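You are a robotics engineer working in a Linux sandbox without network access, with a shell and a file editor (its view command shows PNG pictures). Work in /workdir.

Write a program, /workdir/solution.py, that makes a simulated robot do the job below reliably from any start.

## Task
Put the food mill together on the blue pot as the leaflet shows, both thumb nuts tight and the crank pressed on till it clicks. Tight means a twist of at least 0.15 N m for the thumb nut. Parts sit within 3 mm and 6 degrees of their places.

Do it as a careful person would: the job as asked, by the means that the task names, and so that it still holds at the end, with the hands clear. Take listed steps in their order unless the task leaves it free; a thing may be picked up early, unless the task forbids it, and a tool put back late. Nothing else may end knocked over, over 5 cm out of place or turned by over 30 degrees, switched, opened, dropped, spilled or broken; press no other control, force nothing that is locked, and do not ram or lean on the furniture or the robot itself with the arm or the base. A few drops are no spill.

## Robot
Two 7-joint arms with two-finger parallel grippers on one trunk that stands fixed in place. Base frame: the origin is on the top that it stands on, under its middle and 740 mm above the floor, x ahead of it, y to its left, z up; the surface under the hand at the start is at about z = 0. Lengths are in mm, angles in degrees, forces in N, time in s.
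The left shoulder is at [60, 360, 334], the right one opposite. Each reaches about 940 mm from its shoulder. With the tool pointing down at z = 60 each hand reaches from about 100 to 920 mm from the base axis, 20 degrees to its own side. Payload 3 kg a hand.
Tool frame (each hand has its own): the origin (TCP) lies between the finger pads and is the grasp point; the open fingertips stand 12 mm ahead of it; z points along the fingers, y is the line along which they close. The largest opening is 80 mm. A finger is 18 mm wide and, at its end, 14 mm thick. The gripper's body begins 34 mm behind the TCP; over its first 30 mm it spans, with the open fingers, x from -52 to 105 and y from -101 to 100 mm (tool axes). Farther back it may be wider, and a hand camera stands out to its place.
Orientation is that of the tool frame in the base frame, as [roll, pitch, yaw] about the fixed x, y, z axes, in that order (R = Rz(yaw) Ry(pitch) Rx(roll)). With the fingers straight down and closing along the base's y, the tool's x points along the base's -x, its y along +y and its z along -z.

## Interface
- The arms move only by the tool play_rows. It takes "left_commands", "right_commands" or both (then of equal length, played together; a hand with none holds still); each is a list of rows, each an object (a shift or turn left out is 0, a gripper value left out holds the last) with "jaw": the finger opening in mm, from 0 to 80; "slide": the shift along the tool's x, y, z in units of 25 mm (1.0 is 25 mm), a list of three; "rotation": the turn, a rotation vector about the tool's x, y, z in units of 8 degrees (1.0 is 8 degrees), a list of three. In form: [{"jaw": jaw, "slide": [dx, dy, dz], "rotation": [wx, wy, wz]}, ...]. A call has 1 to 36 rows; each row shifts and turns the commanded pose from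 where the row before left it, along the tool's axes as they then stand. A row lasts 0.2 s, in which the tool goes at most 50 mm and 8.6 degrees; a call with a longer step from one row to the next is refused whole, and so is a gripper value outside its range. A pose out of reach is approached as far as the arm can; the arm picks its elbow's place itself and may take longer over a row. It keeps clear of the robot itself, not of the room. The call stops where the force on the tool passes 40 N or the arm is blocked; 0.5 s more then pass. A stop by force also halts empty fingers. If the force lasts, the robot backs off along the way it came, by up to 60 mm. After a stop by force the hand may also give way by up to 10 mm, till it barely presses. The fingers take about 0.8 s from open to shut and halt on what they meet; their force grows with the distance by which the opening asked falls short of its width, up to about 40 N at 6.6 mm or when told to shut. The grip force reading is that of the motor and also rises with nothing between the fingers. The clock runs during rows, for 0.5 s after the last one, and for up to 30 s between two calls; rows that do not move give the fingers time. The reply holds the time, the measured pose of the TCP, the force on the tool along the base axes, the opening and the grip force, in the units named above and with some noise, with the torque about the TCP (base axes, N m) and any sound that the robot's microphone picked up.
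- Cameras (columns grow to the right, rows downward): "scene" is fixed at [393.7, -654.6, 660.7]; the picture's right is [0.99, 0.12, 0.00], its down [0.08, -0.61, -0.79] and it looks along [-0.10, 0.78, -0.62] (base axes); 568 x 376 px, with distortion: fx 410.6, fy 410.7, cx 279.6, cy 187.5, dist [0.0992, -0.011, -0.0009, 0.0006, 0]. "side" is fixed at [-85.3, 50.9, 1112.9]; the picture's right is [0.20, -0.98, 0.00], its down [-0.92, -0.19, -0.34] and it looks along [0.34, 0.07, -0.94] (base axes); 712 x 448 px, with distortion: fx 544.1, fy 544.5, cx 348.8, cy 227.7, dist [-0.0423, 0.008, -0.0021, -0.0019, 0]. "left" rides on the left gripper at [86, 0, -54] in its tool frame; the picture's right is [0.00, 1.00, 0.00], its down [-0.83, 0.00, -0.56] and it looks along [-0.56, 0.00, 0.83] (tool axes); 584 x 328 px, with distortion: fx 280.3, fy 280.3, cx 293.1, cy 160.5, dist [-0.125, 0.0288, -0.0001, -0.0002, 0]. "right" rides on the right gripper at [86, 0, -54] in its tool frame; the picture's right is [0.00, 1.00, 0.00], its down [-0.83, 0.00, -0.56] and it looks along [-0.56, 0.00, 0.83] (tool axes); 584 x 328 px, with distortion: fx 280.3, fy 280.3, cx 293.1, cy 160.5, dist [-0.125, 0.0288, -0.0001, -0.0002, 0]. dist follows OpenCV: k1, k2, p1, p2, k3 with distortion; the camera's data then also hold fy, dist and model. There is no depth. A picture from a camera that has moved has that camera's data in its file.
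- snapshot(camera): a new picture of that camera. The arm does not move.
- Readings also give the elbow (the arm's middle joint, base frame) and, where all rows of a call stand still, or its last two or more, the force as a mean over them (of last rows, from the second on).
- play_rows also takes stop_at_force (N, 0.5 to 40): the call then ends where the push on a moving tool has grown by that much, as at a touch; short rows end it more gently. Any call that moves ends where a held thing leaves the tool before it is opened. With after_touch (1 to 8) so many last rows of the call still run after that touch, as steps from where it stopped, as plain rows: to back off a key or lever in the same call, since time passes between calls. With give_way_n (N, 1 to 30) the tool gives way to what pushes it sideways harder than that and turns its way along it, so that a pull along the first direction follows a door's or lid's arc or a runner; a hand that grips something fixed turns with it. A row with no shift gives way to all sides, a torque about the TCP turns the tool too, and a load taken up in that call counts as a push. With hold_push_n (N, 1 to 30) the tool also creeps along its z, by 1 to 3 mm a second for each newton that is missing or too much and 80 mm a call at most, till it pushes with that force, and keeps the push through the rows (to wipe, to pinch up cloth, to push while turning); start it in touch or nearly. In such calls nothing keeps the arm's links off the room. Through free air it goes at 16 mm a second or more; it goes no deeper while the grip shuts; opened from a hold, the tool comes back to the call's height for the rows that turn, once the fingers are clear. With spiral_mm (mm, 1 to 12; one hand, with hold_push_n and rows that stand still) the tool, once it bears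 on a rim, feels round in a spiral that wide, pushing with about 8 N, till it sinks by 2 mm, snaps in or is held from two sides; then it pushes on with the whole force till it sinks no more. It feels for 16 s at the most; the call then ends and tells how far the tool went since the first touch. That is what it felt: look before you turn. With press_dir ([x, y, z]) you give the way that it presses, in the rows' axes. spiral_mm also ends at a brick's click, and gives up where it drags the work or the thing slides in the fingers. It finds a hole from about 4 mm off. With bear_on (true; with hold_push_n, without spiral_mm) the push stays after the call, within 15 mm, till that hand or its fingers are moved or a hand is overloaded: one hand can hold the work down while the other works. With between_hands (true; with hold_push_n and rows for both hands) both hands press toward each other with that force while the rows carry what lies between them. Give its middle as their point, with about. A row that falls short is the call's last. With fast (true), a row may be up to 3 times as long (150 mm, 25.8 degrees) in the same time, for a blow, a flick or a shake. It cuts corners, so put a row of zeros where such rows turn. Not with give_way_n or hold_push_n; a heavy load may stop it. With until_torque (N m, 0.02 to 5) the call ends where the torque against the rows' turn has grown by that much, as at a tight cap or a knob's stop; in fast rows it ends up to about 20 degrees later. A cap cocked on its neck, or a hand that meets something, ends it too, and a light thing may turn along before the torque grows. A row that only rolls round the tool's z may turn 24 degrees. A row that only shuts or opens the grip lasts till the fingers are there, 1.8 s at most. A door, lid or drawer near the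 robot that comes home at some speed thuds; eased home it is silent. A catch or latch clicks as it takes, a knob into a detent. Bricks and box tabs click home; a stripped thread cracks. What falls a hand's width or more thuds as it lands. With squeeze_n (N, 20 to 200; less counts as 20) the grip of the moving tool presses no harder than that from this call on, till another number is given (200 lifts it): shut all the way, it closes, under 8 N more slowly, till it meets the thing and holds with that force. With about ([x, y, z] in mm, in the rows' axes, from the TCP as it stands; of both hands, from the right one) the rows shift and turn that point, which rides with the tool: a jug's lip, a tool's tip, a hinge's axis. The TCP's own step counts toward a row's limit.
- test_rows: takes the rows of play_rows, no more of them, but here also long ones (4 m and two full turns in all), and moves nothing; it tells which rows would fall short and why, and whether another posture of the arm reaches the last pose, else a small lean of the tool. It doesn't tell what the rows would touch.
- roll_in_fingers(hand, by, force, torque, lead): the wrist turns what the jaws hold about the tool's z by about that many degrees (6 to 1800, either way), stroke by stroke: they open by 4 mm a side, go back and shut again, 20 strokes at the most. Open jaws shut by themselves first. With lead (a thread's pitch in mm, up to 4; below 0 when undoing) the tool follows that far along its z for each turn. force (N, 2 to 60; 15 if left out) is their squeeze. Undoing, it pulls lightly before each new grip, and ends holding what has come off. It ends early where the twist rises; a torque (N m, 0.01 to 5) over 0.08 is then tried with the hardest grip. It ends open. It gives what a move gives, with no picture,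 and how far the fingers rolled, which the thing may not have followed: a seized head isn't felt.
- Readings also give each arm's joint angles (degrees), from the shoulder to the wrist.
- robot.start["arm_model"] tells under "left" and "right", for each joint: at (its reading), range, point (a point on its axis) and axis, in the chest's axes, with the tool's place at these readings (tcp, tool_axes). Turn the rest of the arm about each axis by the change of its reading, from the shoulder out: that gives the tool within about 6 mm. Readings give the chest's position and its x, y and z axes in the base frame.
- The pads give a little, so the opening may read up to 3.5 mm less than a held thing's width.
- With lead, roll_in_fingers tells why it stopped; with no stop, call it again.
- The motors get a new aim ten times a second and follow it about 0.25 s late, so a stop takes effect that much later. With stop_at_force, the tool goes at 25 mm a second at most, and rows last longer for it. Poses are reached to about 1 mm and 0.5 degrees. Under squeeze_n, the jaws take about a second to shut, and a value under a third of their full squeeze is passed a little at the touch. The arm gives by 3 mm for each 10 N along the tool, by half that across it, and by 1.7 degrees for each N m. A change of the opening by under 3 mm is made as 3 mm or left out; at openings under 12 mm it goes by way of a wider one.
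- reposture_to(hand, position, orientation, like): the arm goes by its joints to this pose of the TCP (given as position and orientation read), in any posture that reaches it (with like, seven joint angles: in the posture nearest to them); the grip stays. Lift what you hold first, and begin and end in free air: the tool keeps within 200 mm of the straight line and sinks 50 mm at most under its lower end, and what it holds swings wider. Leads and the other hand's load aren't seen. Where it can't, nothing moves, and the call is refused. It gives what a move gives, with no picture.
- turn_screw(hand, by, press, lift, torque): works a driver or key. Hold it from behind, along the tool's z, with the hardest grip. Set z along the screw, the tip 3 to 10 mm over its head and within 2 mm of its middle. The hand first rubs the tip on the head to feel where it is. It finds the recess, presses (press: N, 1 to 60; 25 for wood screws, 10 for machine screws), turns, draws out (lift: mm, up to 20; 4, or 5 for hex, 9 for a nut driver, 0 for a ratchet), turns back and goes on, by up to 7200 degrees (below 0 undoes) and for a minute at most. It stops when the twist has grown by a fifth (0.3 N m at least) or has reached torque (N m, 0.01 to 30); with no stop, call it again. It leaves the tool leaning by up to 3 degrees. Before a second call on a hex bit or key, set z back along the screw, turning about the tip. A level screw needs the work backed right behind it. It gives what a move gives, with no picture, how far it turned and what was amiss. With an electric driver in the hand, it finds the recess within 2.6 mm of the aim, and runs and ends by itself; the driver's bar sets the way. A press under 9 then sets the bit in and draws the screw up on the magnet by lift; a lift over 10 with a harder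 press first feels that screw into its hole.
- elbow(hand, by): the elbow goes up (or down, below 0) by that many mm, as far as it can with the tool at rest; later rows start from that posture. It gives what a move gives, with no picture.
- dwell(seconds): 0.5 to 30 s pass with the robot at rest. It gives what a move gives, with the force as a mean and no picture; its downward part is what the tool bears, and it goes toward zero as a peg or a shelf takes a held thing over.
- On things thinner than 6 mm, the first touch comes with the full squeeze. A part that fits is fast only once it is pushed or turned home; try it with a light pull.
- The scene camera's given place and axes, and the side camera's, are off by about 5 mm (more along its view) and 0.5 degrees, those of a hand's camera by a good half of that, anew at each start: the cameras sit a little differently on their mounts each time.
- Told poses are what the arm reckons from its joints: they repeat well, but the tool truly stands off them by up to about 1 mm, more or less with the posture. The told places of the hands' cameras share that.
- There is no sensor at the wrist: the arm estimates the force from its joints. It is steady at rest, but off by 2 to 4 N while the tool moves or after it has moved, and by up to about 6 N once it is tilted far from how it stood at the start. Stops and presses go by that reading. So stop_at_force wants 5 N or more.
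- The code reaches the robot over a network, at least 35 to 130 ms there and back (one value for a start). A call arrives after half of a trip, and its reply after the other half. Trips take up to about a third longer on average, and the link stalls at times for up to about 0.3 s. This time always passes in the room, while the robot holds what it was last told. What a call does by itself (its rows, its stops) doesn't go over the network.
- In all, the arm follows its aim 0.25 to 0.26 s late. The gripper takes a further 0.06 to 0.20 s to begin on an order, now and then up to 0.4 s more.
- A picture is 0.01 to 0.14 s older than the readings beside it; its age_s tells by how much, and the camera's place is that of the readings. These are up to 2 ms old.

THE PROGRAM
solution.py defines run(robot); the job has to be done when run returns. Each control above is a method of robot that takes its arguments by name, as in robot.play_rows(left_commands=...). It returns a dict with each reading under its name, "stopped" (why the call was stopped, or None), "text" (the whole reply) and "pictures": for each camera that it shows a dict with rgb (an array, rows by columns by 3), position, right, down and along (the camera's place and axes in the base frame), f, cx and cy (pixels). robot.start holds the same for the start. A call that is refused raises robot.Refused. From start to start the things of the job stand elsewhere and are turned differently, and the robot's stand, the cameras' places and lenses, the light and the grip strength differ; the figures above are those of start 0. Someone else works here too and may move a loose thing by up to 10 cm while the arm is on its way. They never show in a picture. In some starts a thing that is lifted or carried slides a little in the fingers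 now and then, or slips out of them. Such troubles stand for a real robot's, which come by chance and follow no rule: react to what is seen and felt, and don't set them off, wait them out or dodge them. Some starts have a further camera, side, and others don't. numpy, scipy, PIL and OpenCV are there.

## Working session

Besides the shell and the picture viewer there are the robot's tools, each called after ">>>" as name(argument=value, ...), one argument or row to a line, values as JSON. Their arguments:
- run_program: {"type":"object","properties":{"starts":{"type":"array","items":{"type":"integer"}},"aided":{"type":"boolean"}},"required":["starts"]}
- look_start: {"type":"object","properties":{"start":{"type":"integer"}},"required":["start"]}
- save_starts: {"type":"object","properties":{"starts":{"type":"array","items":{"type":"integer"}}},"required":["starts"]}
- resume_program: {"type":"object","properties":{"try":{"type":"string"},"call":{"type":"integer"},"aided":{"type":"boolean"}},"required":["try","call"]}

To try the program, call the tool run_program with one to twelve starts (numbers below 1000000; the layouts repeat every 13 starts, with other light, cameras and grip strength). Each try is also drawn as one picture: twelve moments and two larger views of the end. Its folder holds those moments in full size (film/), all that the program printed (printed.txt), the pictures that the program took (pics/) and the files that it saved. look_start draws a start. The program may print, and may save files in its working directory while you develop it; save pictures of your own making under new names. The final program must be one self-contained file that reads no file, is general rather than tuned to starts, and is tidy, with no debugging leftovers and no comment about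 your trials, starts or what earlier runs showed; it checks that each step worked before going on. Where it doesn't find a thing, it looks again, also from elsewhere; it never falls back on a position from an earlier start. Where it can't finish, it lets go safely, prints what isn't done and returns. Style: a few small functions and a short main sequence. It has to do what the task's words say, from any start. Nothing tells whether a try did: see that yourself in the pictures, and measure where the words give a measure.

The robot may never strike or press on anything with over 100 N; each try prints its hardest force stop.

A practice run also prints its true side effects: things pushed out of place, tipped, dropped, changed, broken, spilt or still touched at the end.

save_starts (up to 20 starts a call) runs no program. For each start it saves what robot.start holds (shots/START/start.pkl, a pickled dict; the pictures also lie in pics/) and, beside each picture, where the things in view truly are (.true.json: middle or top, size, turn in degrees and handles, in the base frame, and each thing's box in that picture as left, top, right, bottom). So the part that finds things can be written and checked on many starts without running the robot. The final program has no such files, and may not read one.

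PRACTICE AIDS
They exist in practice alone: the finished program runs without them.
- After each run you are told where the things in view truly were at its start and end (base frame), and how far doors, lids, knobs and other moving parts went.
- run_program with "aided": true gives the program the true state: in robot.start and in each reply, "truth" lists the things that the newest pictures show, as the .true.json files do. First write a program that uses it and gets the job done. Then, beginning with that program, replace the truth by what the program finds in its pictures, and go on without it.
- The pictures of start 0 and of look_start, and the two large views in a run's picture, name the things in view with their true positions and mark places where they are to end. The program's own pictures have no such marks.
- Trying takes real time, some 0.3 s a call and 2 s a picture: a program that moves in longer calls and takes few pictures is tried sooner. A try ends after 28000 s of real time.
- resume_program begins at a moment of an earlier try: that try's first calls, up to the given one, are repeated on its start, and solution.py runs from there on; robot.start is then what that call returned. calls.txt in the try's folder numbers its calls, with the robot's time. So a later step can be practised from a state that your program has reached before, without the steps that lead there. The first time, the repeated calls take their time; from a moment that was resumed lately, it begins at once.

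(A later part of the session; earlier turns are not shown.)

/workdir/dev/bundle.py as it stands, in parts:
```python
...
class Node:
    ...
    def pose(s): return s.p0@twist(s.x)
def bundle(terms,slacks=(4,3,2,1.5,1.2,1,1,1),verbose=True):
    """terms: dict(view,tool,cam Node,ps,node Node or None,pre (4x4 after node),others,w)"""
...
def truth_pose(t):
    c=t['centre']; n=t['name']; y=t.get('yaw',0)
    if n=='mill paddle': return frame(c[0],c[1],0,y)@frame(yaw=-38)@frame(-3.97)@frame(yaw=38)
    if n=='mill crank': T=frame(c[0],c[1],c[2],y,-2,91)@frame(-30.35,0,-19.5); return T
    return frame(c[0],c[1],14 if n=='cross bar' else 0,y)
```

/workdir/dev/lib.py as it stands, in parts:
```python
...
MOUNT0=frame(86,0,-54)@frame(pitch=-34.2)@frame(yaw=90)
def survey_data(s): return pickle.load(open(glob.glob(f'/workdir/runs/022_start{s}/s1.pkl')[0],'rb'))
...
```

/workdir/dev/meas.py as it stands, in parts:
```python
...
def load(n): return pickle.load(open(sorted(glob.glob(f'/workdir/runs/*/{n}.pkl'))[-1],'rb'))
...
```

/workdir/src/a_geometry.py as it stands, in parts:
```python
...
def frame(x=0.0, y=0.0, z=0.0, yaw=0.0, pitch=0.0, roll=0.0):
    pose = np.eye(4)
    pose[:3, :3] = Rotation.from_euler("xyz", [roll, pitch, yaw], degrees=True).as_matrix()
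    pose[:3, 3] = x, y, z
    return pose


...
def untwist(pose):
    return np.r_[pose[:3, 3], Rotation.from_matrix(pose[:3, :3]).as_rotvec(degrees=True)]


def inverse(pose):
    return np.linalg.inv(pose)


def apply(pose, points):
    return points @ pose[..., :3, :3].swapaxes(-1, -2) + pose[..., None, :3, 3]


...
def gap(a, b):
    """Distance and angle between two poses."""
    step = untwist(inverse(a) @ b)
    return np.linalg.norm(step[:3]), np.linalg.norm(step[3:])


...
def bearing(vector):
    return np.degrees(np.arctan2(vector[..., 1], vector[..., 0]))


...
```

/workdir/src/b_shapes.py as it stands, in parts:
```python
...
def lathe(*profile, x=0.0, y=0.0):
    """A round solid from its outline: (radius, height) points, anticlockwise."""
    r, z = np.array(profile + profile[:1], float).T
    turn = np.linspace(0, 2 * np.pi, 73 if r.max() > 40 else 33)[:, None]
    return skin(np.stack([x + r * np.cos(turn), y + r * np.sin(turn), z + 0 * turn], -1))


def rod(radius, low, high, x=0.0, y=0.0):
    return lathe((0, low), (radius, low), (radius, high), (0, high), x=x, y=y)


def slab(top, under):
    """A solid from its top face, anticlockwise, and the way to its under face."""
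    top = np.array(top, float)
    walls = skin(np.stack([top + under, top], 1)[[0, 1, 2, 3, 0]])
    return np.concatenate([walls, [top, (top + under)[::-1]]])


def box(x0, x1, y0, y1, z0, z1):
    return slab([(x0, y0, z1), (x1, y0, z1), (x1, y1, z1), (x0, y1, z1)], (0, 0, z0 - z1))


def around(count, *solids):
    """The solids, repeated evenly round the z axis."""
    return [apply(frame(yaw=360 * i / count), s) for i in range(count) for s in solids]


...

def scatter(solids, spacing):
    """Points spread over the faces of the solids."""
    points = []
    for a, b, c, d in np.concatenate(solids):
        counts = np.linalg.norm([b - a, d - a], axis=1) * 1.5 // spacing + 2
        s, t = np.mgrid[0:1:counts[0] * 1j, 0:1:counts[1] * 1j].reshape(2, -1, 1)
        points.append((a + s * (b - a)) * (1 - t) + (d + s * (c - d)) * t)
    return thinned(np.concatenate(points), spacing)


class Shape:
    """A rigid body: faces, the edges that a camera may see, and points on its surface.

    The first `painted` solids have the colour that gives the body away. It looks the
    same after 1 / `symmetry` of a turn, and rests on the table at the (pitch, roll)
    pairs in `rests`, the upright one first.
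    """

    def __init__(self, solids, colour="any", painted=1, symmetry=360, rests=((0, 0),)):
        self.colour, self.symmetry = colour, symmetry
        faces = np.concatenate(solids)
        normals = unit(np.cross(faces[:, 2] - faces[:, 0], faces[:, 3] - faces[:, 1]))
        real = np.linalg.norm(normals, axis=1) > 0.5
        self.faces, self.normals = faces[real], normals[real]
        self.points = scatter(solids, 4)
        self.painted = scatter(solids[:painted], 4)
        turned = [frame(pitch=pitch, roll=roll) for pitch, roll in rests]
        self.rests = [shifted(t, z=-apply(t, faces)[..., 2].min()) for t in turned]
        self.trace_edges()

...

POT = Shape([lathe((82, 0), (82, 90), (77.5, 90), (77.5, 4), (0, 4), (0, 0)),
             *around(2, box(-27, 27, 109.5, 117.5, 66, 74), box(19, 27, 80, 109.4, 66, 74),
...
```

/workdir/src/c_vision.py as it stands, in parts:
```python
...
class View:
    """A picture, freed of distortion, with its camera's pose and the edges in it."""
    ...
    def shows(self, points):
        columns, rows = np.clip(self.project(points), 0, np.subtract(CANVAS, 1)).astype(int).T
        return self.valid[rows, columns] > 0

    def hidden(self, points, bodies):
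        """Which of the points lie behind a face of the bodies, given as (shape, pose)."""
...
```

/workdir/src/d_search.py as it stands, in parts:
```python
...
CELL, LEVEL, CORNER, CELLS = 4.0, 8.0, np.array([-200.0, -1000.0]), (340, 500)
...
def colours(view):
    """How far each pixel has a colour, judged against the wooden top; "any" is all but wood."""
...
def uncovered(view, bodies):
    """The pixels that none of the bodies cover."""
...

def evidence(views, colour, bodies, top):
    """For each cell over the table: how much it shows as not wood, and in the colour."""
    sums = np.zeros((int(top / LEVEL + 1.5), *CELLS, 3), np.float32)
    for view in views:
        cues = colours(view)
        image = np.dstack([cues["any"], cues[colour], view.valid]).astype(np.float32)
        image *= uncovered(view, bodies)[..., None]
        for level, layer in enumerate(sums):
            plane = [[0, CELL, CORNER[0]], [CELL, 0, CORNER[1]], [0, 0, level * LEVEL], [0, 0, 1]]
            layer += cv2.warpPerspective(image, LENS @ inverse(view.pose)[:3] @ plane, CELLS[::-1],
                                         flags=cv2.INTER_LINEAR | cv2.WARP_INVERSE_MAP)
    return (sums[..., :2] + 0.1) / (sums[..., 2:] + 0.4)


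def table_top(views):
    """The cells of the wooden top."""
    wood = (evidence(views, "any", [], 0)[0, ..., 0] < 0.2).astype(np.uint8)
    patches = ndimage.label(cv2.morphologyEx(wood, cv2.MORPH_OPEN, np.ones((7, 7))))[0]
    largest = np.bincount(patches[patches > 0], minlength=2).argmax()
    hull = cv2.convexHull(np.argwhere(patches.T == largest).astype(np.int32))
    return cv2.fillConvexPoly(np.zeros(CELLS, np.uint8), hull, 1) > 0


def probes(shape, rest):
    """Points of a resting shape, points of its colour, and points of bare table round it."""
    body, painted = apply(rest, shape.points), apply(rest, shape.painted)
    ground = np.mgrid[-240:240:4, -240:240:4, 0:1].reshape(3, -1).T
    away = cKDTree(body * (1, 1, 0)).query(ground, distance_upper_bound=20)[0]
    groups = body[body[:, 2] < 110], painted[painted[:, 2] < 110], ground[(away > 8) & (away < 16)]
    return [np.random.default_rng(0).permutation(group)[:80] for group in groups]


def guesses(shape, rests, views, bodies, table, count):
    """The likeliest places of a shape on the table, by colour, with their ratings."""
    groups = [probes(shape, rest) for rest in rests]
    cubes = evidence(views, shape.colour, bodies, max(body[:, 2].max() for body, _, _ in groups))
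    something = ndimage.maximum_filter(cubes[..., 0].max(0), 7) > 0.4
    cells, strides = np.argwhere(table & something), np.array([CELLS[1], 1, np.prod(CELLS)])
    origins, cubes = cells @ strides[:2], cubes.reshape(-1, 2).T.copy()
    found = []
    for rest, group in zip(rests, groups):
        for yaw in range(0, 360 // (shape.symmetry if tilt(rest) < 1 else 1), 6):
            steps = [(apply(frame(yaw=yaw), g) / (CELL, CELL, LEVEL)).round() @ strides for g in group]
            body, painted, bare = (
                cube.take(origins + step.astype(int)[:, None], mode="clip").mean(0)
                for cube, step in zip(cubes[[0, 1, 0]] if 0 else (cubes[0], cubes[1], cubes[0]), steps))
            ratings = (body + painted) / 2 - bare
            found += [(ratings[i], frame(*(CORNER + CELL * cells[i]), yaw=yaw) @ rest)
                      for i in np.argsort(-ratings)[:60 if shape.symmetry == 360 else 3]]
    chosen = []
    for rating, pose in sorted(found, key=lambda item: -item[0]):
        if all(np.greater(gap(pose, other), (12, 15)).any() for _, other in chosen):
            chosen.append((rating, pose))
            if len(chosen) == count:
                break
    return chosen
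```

View /workdir/v/m.png

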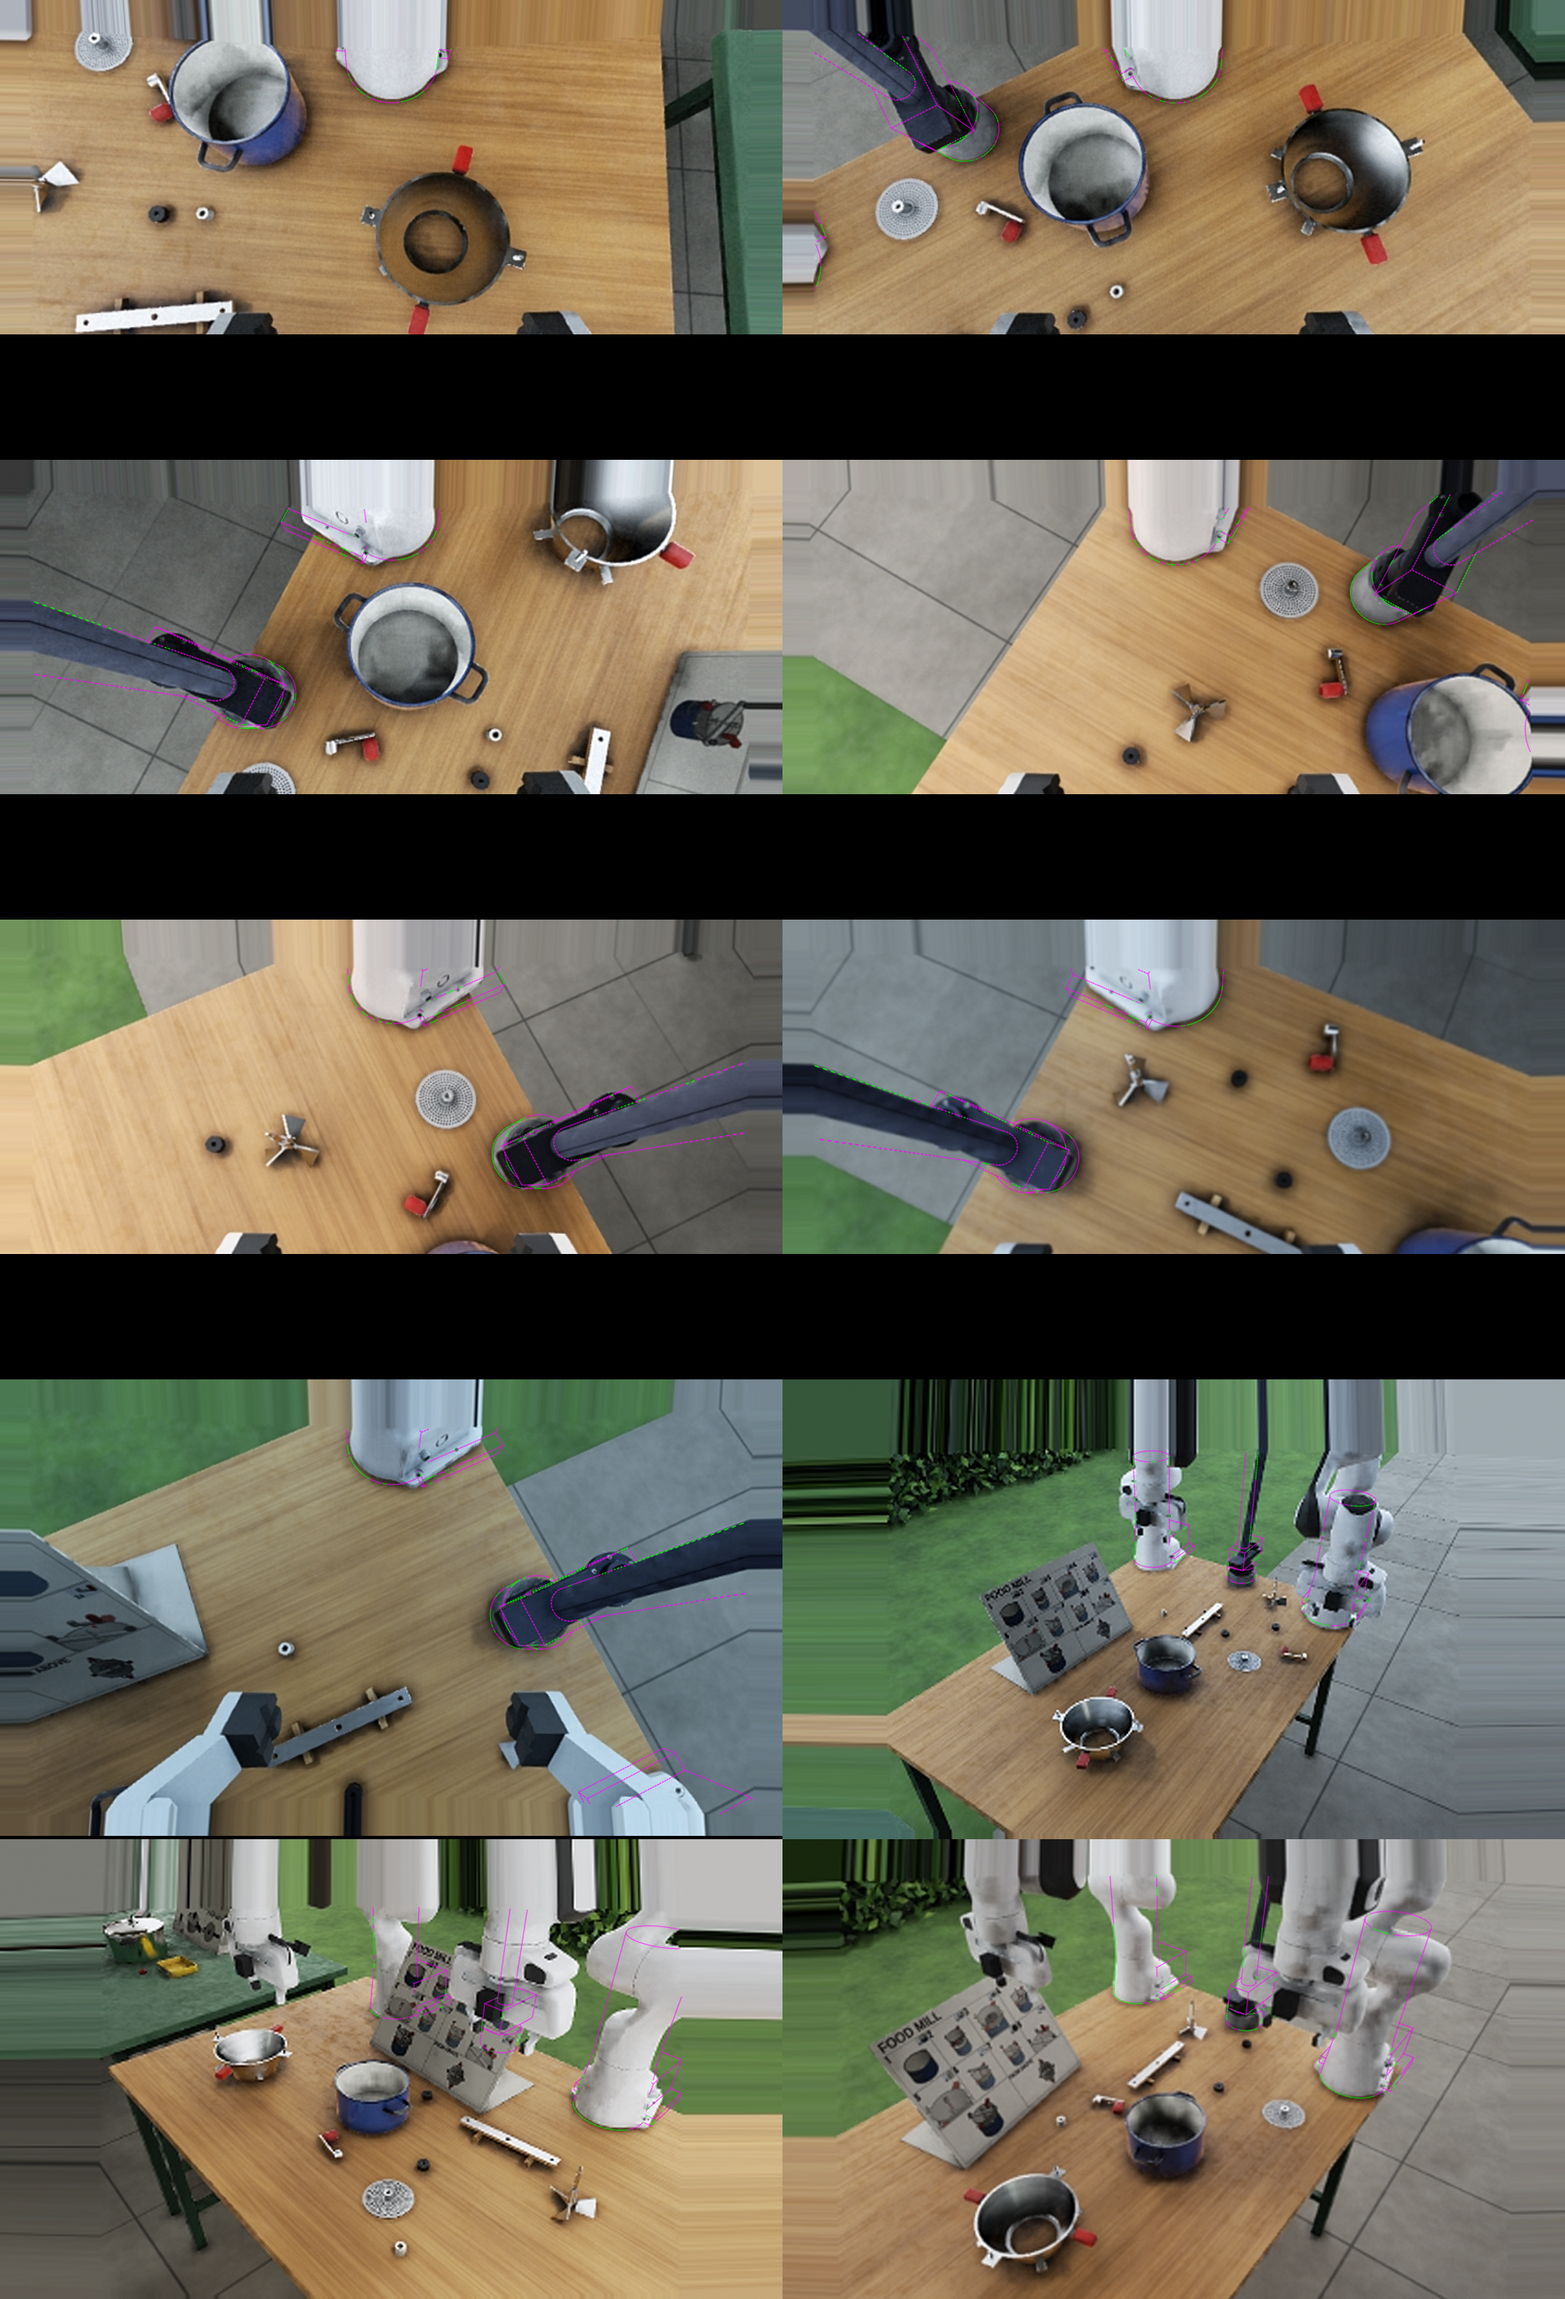

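```bash
cd /workdir && python3 - <<'EOF'
s=open('src/b_shapes.py').read()
i=s.index("POT = Shape(")
s=s[:i]+'''def finger(gap):
    """The pad, tip and shank of the finger that stands `gap` mm from the hand's middle."""
    shank = [(9.7, 21.7, -30), (9.7, 30.8, -30), (9.7, 14.8, -5.52), (9.7, 8, -5.52)]
    solids = (box(-8.6, 8.6, 0, 9.34, -5.5, 9.7), box(-8.6, 8.6, 9.36, 14.4, -5.5, 9.7),
              slab(shank, (-19.4, 0, 0)))
    return [solid + (0, gap, 0) for solid in solids]


POT = Shape([lathe((82.3, 0), (82.3, 90), (78.5, 90), (78.5, 6), (0, 6), (0, 0)),
             *around(2, box(-27, 27, 106.5, 113.5, 64, 69), box(20, 27, 80, 106.4, 64, 69),
                     box(-27, -20, 80, 106.4, 64, 69))], "blue", symmetry=2)
BOWL = Shape([*around(2, box(-9.5, 9.5, 95, 132.5, 58, 69)),
              lathe((43, 0), (53, 0), (53, 4), (86, 73), (88.4, 73), (88.4, 75), (84.1, 75),
                    (48.8, 3), (43, 3)),
              *around(2, box(87, 110.3, -11.5, 11.5, 71, 75), rod(2.9, 75, 95, x=98)),
              *around(4, apply(frame(yaw=45), box(68, 94.2, -7.1, 7.1, 30, 34)))],
             "red", painted=2, symmetry=2)
DISC = Shape([lathe((3.1, 0), (48.4, 0), (48.4, 3), (8.6, 3), (8.6, 19), (4.5, 19), (3.1, 17))],
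             "grey")
PADDLE = Shape([lathe((0, 5), (2.5, 5), (2.5, 16), (7, 16), (7, 50.5), (3.75, 50.5),
                      (3.75, 92.5), (2.5, 92.5), (2.5, 104.5), (0, 104.5)),
                *around(3, slab([(10.8, -1.8, 2), (45.6, -6.4, 2), (41.3, 22.4, 20),
                                 (11.2, 4.2, 20)], (0, 1.7, -2)))], symmetry=3)
SPACER = Shape([lathe((4.15, 0), (8.75, 0), (8.75, 16.5), (5.2, 16.5), (4.15, 15))], "grey")
BAR = Shape([box(-112, 112, -12, 12, 0, 8), rod(4.8, 8, 8.05),
             *around(2, rod(3.9, 8, 8.05, x=98))], symmetry=2)
BAR.rests.append(frame(z=14))
BAR_REST = Shape([box(-65, 65, -8, 8, 0, 6), *around(2, box(40, 50, -30, 30, 0, 14))])
NUT = Shape([lathe((3.6, 0), (10, 0), (10, 4), (12.7, 4), (12.7, 16), (3.6, 16))], "dark")
CRANK = Shape([lathe((0, 5), (7, 5), (11.1, 13), (11.1, 34), (7, 39), (0, 39), x=58.3),
               lathe((3.85, 0), (8.7, 0), (8.7, 17), (7, 19.3), (0, 19.3), (0, 2)),
               box(7, 68.3, -5.2, 5.2, 0.3, 5)], "red", symmetry=1,
              rests=((0, 0), (-2, 91), (-2, -91)))
LEAFLET = Shape([slab([(-210, -96, 5), (210, -96, 5), (210, 56, 265), (-210, 56, 265)], (0, 1, -1)),
                 box(-210, 210, -93, 96, 0, 2)], "grey", symmetry=1)
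FINGER, OPEN_JAWS = Shape(finger(0)), Shape(around(2, *finger(40)))
STAND = Shape([rod(52, 0, 55), box(-100, 58, -30, 30, 55, 115), rod(20, 115, 700),
               *(solid + (60, y, 0) for y in (-360, 360) for solid in (
                   lathe((0, 0), (78, 0), (64, 140), (64, 400), (0, 400)),
                   box(-155, -10, -96, 96, 0, 20), box(-155, -10, -70, 70, 20, 100)))])
'''
open('src/b_shapes.py','w').write(s)
s=open('src/d_search.py').read()
s=s.replace("cubes[[0, 1, 0]] if 0 else (cubes[0], cubes[1], cubes[0])","(cubes[0], cubes[1], cubes[0])")
open('src/d_search.py','w').write(s)
EOF
cat > dev/t8.py <<'EOF'
exec(open('/workdir/dev/bundle.py').read())
cams=pickle.load(open('v/cams.pkl','rb'))
ORDER=[('leaflet',LEAFLET),('enamel pot',POT),('mill bowl',BOWL),('sieve disc',DISC),('cross bar',BAR),('mill crank',CRANK),('mill paddle',PADDLE),('thumb nut',NUT),('thumb nut',NUT),('spacer sleeve',SPACER)]
for s in map(int,sys.argv[1:]):
    d=survey_data(s); views=[]; t0=time.time()
    for arm in ('left','right'):
        es=[e for e in d['log'] if e['arm']==arm and e['tag']=='survey']
        v=View(dict(es[0]['pic'],rgb=np.mean([e['pic']['rgb'] for e in es],0)),MOUNT0)
        P,sc=fit(OPEN_JAWS,np.eye(4),[v],[],(2,2,3.5,.2,.2,.2),MOUNT0); M=inverse(P)@MOUNT0
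        print(s,arm,round(sc,2),untwist(inverse(cams[s,arm])@M))
        views+=[View(e['pic'],e['tool']@M,[(OPEN_JAWS,e['tool'])]) for e in es]
    table=table_top(views); bodies=[(STAND,np.eye(4))]; print('table',table.sum()*16/1e6,round(time.time()-t0,1))
    for name,sh in ORDER:
        t0=time.time(); G=guesses(sh,sh.rests,views,bodies,table,4); t1=time.time(); out=[]
        for r,p in G:
            c=apply(p,sh.points.mean(0)[None]); vs=sorted([v for v in views if v.shows(c)[0] and not v.hidden(c,bodies+v.in_front)[0]],key=lambda v:np.linalg.norm(v.pose[:3,3]-c))[:4]
            q,sc=fit(sh,p,vs,bodies,(3,3,.5,.3,.3,3)); out.append((r,sc,q,len(vs)))
        r,sc,q,n=max(out,key=lambda o:o[0]+o[1]); bodies.append((sh,q))
        T=min([truth_pose(t) for t in d['truth'] if t['name']==name],key=lambda T:gap(T,q)[0]); dy=(bearing(q[:3,0])-bearing(T[:3,0])+180/sh.symmetry)%(360/sh.symmetry)-180/sh.symmetry
        print(f'  {name:14s} err {q[:3,3]-T[:3,3]} yaw {dy:6.1f} n{n}',' '.join(f'({o[0]:.2f},{o[1]:.2f},{gap(o[2],T)[0]:.0f})' for o in out),f't {t1-t0:.1f} {time.time()-t1:.1f}')
EOF
export OMP_NUM_THREADS=1 OPENBLAS_NUM_THREADS=1; python3 dev/t8.py 104 > v/a.txt 2>&1 & python3 dev/t8.py 107 > v/b.txt 2>&1; wait; cat v/a.txt v/b.txt
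```

```text
104 left 0.7 [-0.38 -0.05  0.06 -0.02  0.16 -0.08]
104 right 0.74 [-0.34 -0.01  0.    0.01  0.15 -0.06]
table 1.150304 1.0
  leaflet        err [1.26 1.64 0.62] yaw   -0.3 n4 (0.44,0.87,2) (0.44,0.18,17) (0.44,0.07,132) (0.43,0.07,143) t 1.9 2.1
  enamel pot     err [0.28 0.25 0.12] yaw   34.3 n4 (0.18,0.59,0) (0.18,0.58,0) (0.17,0.56,0) (0.17,0.57,0) t 1.1 2.3
  mill bowl      err [-0.12  1.57 -0.45] yaw    0.5 n4 (0.22,0.74,2) (0.18,0.06,223) (0.14,0.07,580) (0.14,0.02,235) t 0.9 5.6
  sieve disc     err [-0.03  0.05  0.  ] yaw   -0.1 n4 (0.87,0.81,0) (0.71,0.81,0) (0.69,0.81,0) (0.60,0.81,0) t 0.5 3.8
  cross bar      err [ 1.37  0.34 -0.58] yaw   -0.3 n4 (0.55,0.89,2) (0.53,0.87,4) (0.49,0.67,8) (0.46,0.37,15) t 0.7 2.4
  mill crank     err [ 0.97 -0.36 -0.16] yaw   -0.5 n4 (0.57,0.71,1) (0.54,0.71,1) (0.47,0.53,9) (0.47,0.20,51) t 1.4 2.0
  mill paddle    err [ 67.59 602.17  -0.03] yaw  -36.0 n4 (0.45,0.07,379) (0.44,0.07,374) (0.44,0.09,528) (0.44,0.23,606) t 1.2 3.1
  thumb nut      err [ 1.05  0.57 -0.31] yaw   -0.0 n4 (0.60,0.78,253) (0.59,0.79,1) (0.34,0.78,253) (0.32,0.39,8) t 0.5 1.7
  thumb nut      err [-0.02  0.57 -0.19] yaw   -0.3 n4 (0.60,0.78,1) (0.34,0.78,1) (0.25,0.53,324) (0.20,0.32,10) t 0.5 1.7
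  spacer sleeve  err [0.53 0.6  0.27] yaw   -0.1 n4 (0.71,0.72,1) (0.38,0.30,465) (0.38,0.20,257) (0.36,0.31,453) t 0.5 1.5
107 left 0.75 [-0.06 -0.2   0.08 -0.11  0.02 -0.02]
107 right 0.74 [-0.09 -0.43  0.2  -0.26  0.03 -0.02]
table 1.07336 1.0
  leaflet        err [0.25 0.4  0.59] yaw   -0.1 n4 (0.56,0.46,1) (0.48,0.82,1) (0.46,0.24,10) (0.42,0.13,43) t 2.0 1.9
  enamel pot     err [-0.18  0.78  1.23] yaw    0.2 n4 (0.22,0.70,1) (0.20,0.65,1) (0.19,0.70,1) (0.16,0.54,1) t 1.1 2.7
  mill bowl      err [-0.51  0.61  1.11] yaw    0.6 n4 (0.24,0.66,1) (0.19,0.08,223) (0.17,0.08,223) (0.16,0.08,225) t 0.9 2.9
  sieve disc     err [-0.78  0.65  1.01] yaw   -0.1 n4 (0.90,0.86,1) (0.70,0.86,1) (0.69,0.86,1) (0.61,0.86,1) t 0.4 3.6
  cross bar      err [-0.43  0.56 -0.66] yaw   -0.1 n4 (0.51,0.87,1) (0.48,0.84,4) (0.43,0.87,1) (0.42,0.87,1) t 0.7 2.1
  mill crank     err [-0.99  0.64  0.36] yaw   -0.3 n4 (0.63,0.70,1) (0.50,0.70,1) (0.48,0.70,2) (0.47,0.40,13) t 1.1 2.0
  mill paddle    err [-0.11 -0.4   0.13] yaw    2.8 n4 (0.47,0.57,0) (0.47,0.07,268) (0.45,0.07,319) (0.45,0.57,0) t 1.1 2.8
  thumb nut      err [-0.65  0.29 -0.48] yaw   -0.0 n4 (0.64,0.71,171) (0.62,0.75,1) (0.36,0.75,1) (0.35,0.71,171) t 0.5 1.7
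  thumb nut      err [-0.46  0.25 -0.29] yaw    0.1 n4 (0.64,0.71,1) (0.35,0.71,1) (0.29,0.50,228) (0.23,0.71,1) t 0.5 1.7
  spacer sleeve  err [0.14 0.39 0.14] yaw    0.0 n4 (0.79,0.74,0) (0.40,0.10,561) (0.38,0.26,336) (0.38,0.18,478) t 0.5 1.4
```

```bash
cd /workdir && python3 - <<'EOF'
s=open('src/b_shapes.py').read()
s=s.replace("""        self.points = scatter(solids, 4)
        self.painted = scatter(solids[:painted], 4)
""","""        clouds = [scatter(solid, 4) for solid in solids]
        self.points = np.concatenate(clouds)
        self.samples, self.painted = sample(clouds), sample(clouds[:painted])
""")
s=s.replace('''def scatter(solids, spacing):
    """Points spread over the faces of the solids."""
    points = []
    for a, b, c, d in np.concatenate(solids):''','''def scatter(solid, spacing):
    """Points spread over the faces of a solid."""
    points = []
    for a, b, c, d in solid:''')
s=s.replace('''class Shape:''','''def sample(clouds):
    """About 90 points, the same number from each cloud."""
    chance = np.random.default_rng(0)
    return np.concatenate([chance.choice(cloud, 90 // len(clouds)) for cloud in clouds])


class Shape:''')
open('src/b_shapes.py','w').write(s)
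s=open('src/d_search.py').read()
s=s.replace('''def evidence(views, colour, bodies, top):
    """For each cell over the table: how much it shows as not wood, and in the colour."""
    sums = np.zeros((int(top / LEVEL + 1.5), *CELLS, 3), np.float32)
    for view in views:
        cues = colours(view)
        image = np.dstack([cues["any"], cues[colour], view.valid]).astype(np.float32)
        image *= uncovered(view, bodies)[..., None]
        for level, layer in enumerate(sums):
            plane = [[0, CELL, CORNER[0]], [CELL, 0, CORNER[1]], [0, 0, level * LEVEL], [0, 0, 1]]
            layer += cv2.warpPerspective(image, LENS @ inverse(view.pose)[:3] @ plane, CELLS[::-1],
                                         flags=cv2.INTER_LINEAR | cv2.WARP_INVERSE_MAP)
''','''def cells_to_pixels(view, height):
    plane = [[0, CELL, CORNER[0]], [CELL, 0, CORNER[1]], [0, 0, height], [0, 0, 1]]
    return LENS @ inverse(view.pose)[:3] @ plane


def evidence(views, colour, bodies, table, top):
    """For each cell over the table: how much it shows as not wood, and in the colour."""
    sums = np.zeros((int(top / LEVEL + 1.5), *CELLS, 3), np.float32)
    for view in views:
        cues = colours(view)
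        backed = cv2.warpPerspective(table.astype(np.uint8), cells_to_pixels(view, 0), CANVAS)
        image = np.dstack([cues["any"], cues[colour], backed]).astype(np.float32)
        image *= (backed * uncovered(view, bodies))[..., None]
        for level, layer in enumerate(sums):
            layer += cv2.warpPerspective(image, cells_to_pixels(view, level * LEVEL), CELLS[::-1],
                                         flags=cv2.INTER_LINEAR | cv2.WARP_INVERSE_MAP)
''')
s=s.replace('evidence(views, "any", [], 0)','evidence(views, "any", [], np.ones(CELLS), 0)')
s=s.replace('''    body, painted = apply(rest, shape.points), apply(rest, shape.painted)
    ground = np.mgrid[-240:240:4, -240:240:4, 0:1].reshape(3, -1).T
    away = cKDTree(body * (1, 1, 0)).query(ground, distance_upper_bound=20)[0]
    groups = body[body[:, 2] < 110], painted[painted[:, 2] < 110], ground[(away > 8) & (away < 16)]
    return [np.random.default_rng(0).permutation(group)[:80] for group in groups]
''','''    ground = np.mgrid[-240:240:4, -240:240:4, 0:1].reshape(3, -1).T
    shadow = cKDTree(apply(rest, shape.points) * (1, 1, 0))
    bare = sample([ground[abs(shadow.query(ground, distance_upper_bound=20)[0] - 12) < 4]])
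    groups = apply(rest, shape.samples), apply(rest, shape.painted), bare
    return [group[group[:, 2] < 110] for group in groups]
''')
s=s.replace("evidence(views, shape.colour, bodies, max(body[:, 2].max() for body, _, _ in groups))","evidence(views, shape.colour, bodies, table, np.vstack(sum(groups, []))[:, 2].max())")
s=s.replace("(12, 15)","(20, 15)")
open('src/d_search.py','w').write(s)
EOF
export OMP_NUM_THREADS=1 OPENBLAS_NUM_THREADS=1; python3 -m cProfile -s tottime dev/t8.py 104 > v/a.txt 2>&1 & python3 dev/t8.py 100 > v/b.txt 2>&1; wait; head -36 v/a.txt; cat v/b.txt
```

```text
104 left 0.7 [-0.38 -0.05  0.06 -0.02  0.16 -0.08]
104 right 0.74 [-0.34 -0.01  0.    0.01  0.15 -0.06]
table 1.150304 1.2
  leaflet        err [1.26 1.64 0.62] yaw   -0.3 n4 (0.48,0.87,2) (0.45,0.43,52) (0.37,0.11,513) (0.36,0.17,28) t 1.5 2.3
  enamel pot     err [-129.64 -331.19   -0.42] yaw   59.9 n3 (0.14,0.15,356) (0.12,0.17,337) (0.11,0.13,341) (0.10,0.13,322) t 1.0 2.5
  mill bowl      err [-0.12  1.57 -0.45] yaw    0.5 n4 (0.35,0.74,2) (0.19,0.07,227) (0.18,0.06,223) (0.15,0.04,219) t 1.2 5.8
  sieve disc     err [442.08 261.78  -0.3 ] yaw    0.3 n4 (0.46,0.21,514) (0.39,0.10,506) (0.38,0.22,510) t 0.5 2.8
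  cross bar      err [ 1.36  0.36 -0.58] yaw   -0.3 n4 (0.44,0.89,2) (0.40,0.25,91) (0.37,0.21,284) (0.36,0.29,303) t 0.7 2.6
  mill crank     err [ 0.97 -0.44 -0.16] yaw   -0.5 n4 (0.50,0.71,1) (0.41,0.52,8) (0.41,0.33,13) (0.39,0.53,9) t 1.2 2.2
  mill paddle    err [ 0.67 -0.42 -0.43] yaw    0.7 n4 (0.42,0.23,606) (0.38,0.62,1) (0.38,0.24,600) (0.37,0.62,1) t 1.2 3.5
  thumb nut      err [ 1.05  0.57 -0.31] yaw   -0.0 n4 (0.59,0.78,253) (0.59,0.79,1) (0.26,0.52,73) t 0.6 1.5
  thumb nut      err [-0.02  0.57 -0.19] yaw   -0.3 n4 (0.59,0.78,1) (0.26,0.52,326) (0.21,0.28,102) t 0.6 1.5
  spacer sleeve  err [0.53 0.6  0.27] yaw   -0.1 n4 (0.72,0.72,1) (0.45,0.31,335) (0.40,0.31,453) (0.35,0.34,325) t 0.6 1.8
         5892405 function calls (5876264 primitive calls) in 37.625 seconds

   Ordered by: internal time

   ncalls  tottime  percall  cumtime  percall filename:lineno(function)
     1545   13.099    0.008   19.669    0.013 c_vision.py:68(hidden)
    44460    3.254    0.000    3.254    0.000 {built-in method numpy._core._multiarray_umath.c_einsum}
     1392    2.940    0.002    2.940    0.002 {warpPerspective}
    74261    2.264    0.000    2.264    0.000 {method 'reduce' of 'numpy.ufunc' objects}
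      725    2.187    0.003    2.792    0.004 c_vision.py:99(support)
    12449    1.691    0.000    1.691    0.000 {method 'nonzero' of 'numpy.ndarray' objects}
      156    1.679    0.011   21.205    0.136 c_vision.py:106(refine)
     1328    1.064    0.001    1.064    0.001 {method 'take' of 'numpy.ndarray' objects}
      176    0.968    0.005    3.556    0.020 d_search.py:12(colours)
    82363    0.774    0.000    0.803    0.000 a_geometry.py:49(apply)
      176    0.460    0.003    0.461    0.003 _function_base_impl.py:1391(diff)
       11    0.455    0.041    7.754    0.705 d_search.py:39(evidence)
    20933    0.380    0.000    0.856    0.000 c_vision.py:60(project)
    18088    0.346    0.000    0.888    0.000 numeric.py:1556(cross)
     7703    0.338    0.000    0.394    0.000 c_vision.py:24(edge_keys)
    61401    0.336    0.000    0.731    0.000 _linalg.py:557(inv)
      176    0.307    0.002    0.307    0.002 {method 'partition' of 'numpy.ndarray' objects}
   386721    0.288    0.000    0.288    0.000 {fillConvexPoly}
100 left 0.74 [ 0.09  0.04 -0.03  0.04 -0.03  0.02]
100 right 0.72 [ 0.15  0.07 -0.07  0.05 -0.07  0.02]
table 1.08176 1.1
  leaflet        err [0.11 0.2  0.41] yaw    0.4 n4 (0.46,0.87,0) (0.39,0.45,10) (0.38,0.06,334) (0.38,0.55,45) t 1.4 2.1
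  enamel pot     err [259.48  93.25   0.33] yaw   86.3 n4 (0.18,0.08,283) (0.17,0.13,276) (0.17,0.12,287) (0.16,0.09,258) t 1.1 3.2
  mill bowl      err [-0.58 -0.87  0.67] yaw    0.2 n4 (0.31,0.72,1) (0.16,0.06,98) (0.12,0.06,80) (0.12,0.05,116) t 1.1 6.4
  sieve disc     err [-413.58  151.04   -0.17] yaw    0.0 n4 (0.45,0.18,440) (0.42,0.14,431) (0.38,0.23,411) t 0.5 2.7
  cross bar      err [-0.29 -0.66  0.81] yaw   -0.6 n4 (0.44,0.88,1) (0.40,0.43,98) (0.39,0.65,10) (0.38,0.48,67) t 0.8 2.5
  mill crank     err [-0.11  0.   -0.59] yaw   -0.6 n4 (0.56,0.70,1) (0.45,0.70,1) (0.45,0.41,11) (0.44,0.54,9) t 1.2 2.0
  mill paddle    err [-0.34 -2.33 -0.69] yaw   -1.3 n4 (0.42,0.63,2) (0.39,0.21,790) (0.36,0.17,432) (0.36,0.21,788) t 1.2 3.2
  thumb nut      err [-0.38 -1.56  0.16] yaw   -0.1 n4 (0.58,0.67,311) (0.49,0.76,2) (0.27,0.49,259) t 0.6 1.3
  thumb nut      err [-0.1  -0.33 -0.19] yaw    0.0 n4 (0.58,0.67,0) (0.27,0.49,117) (0.20,0.00,376) (0.17,0.31,404) t 0.6 1.3
  spacer sleeve  err [-0.52 -0.63  0.31] yaw    0.0 n4 (0.74,0.71,1) (0.40,0.41,292) (0.38,0.42,294) (0.36,0.29,354) t 0.6 1.9
```

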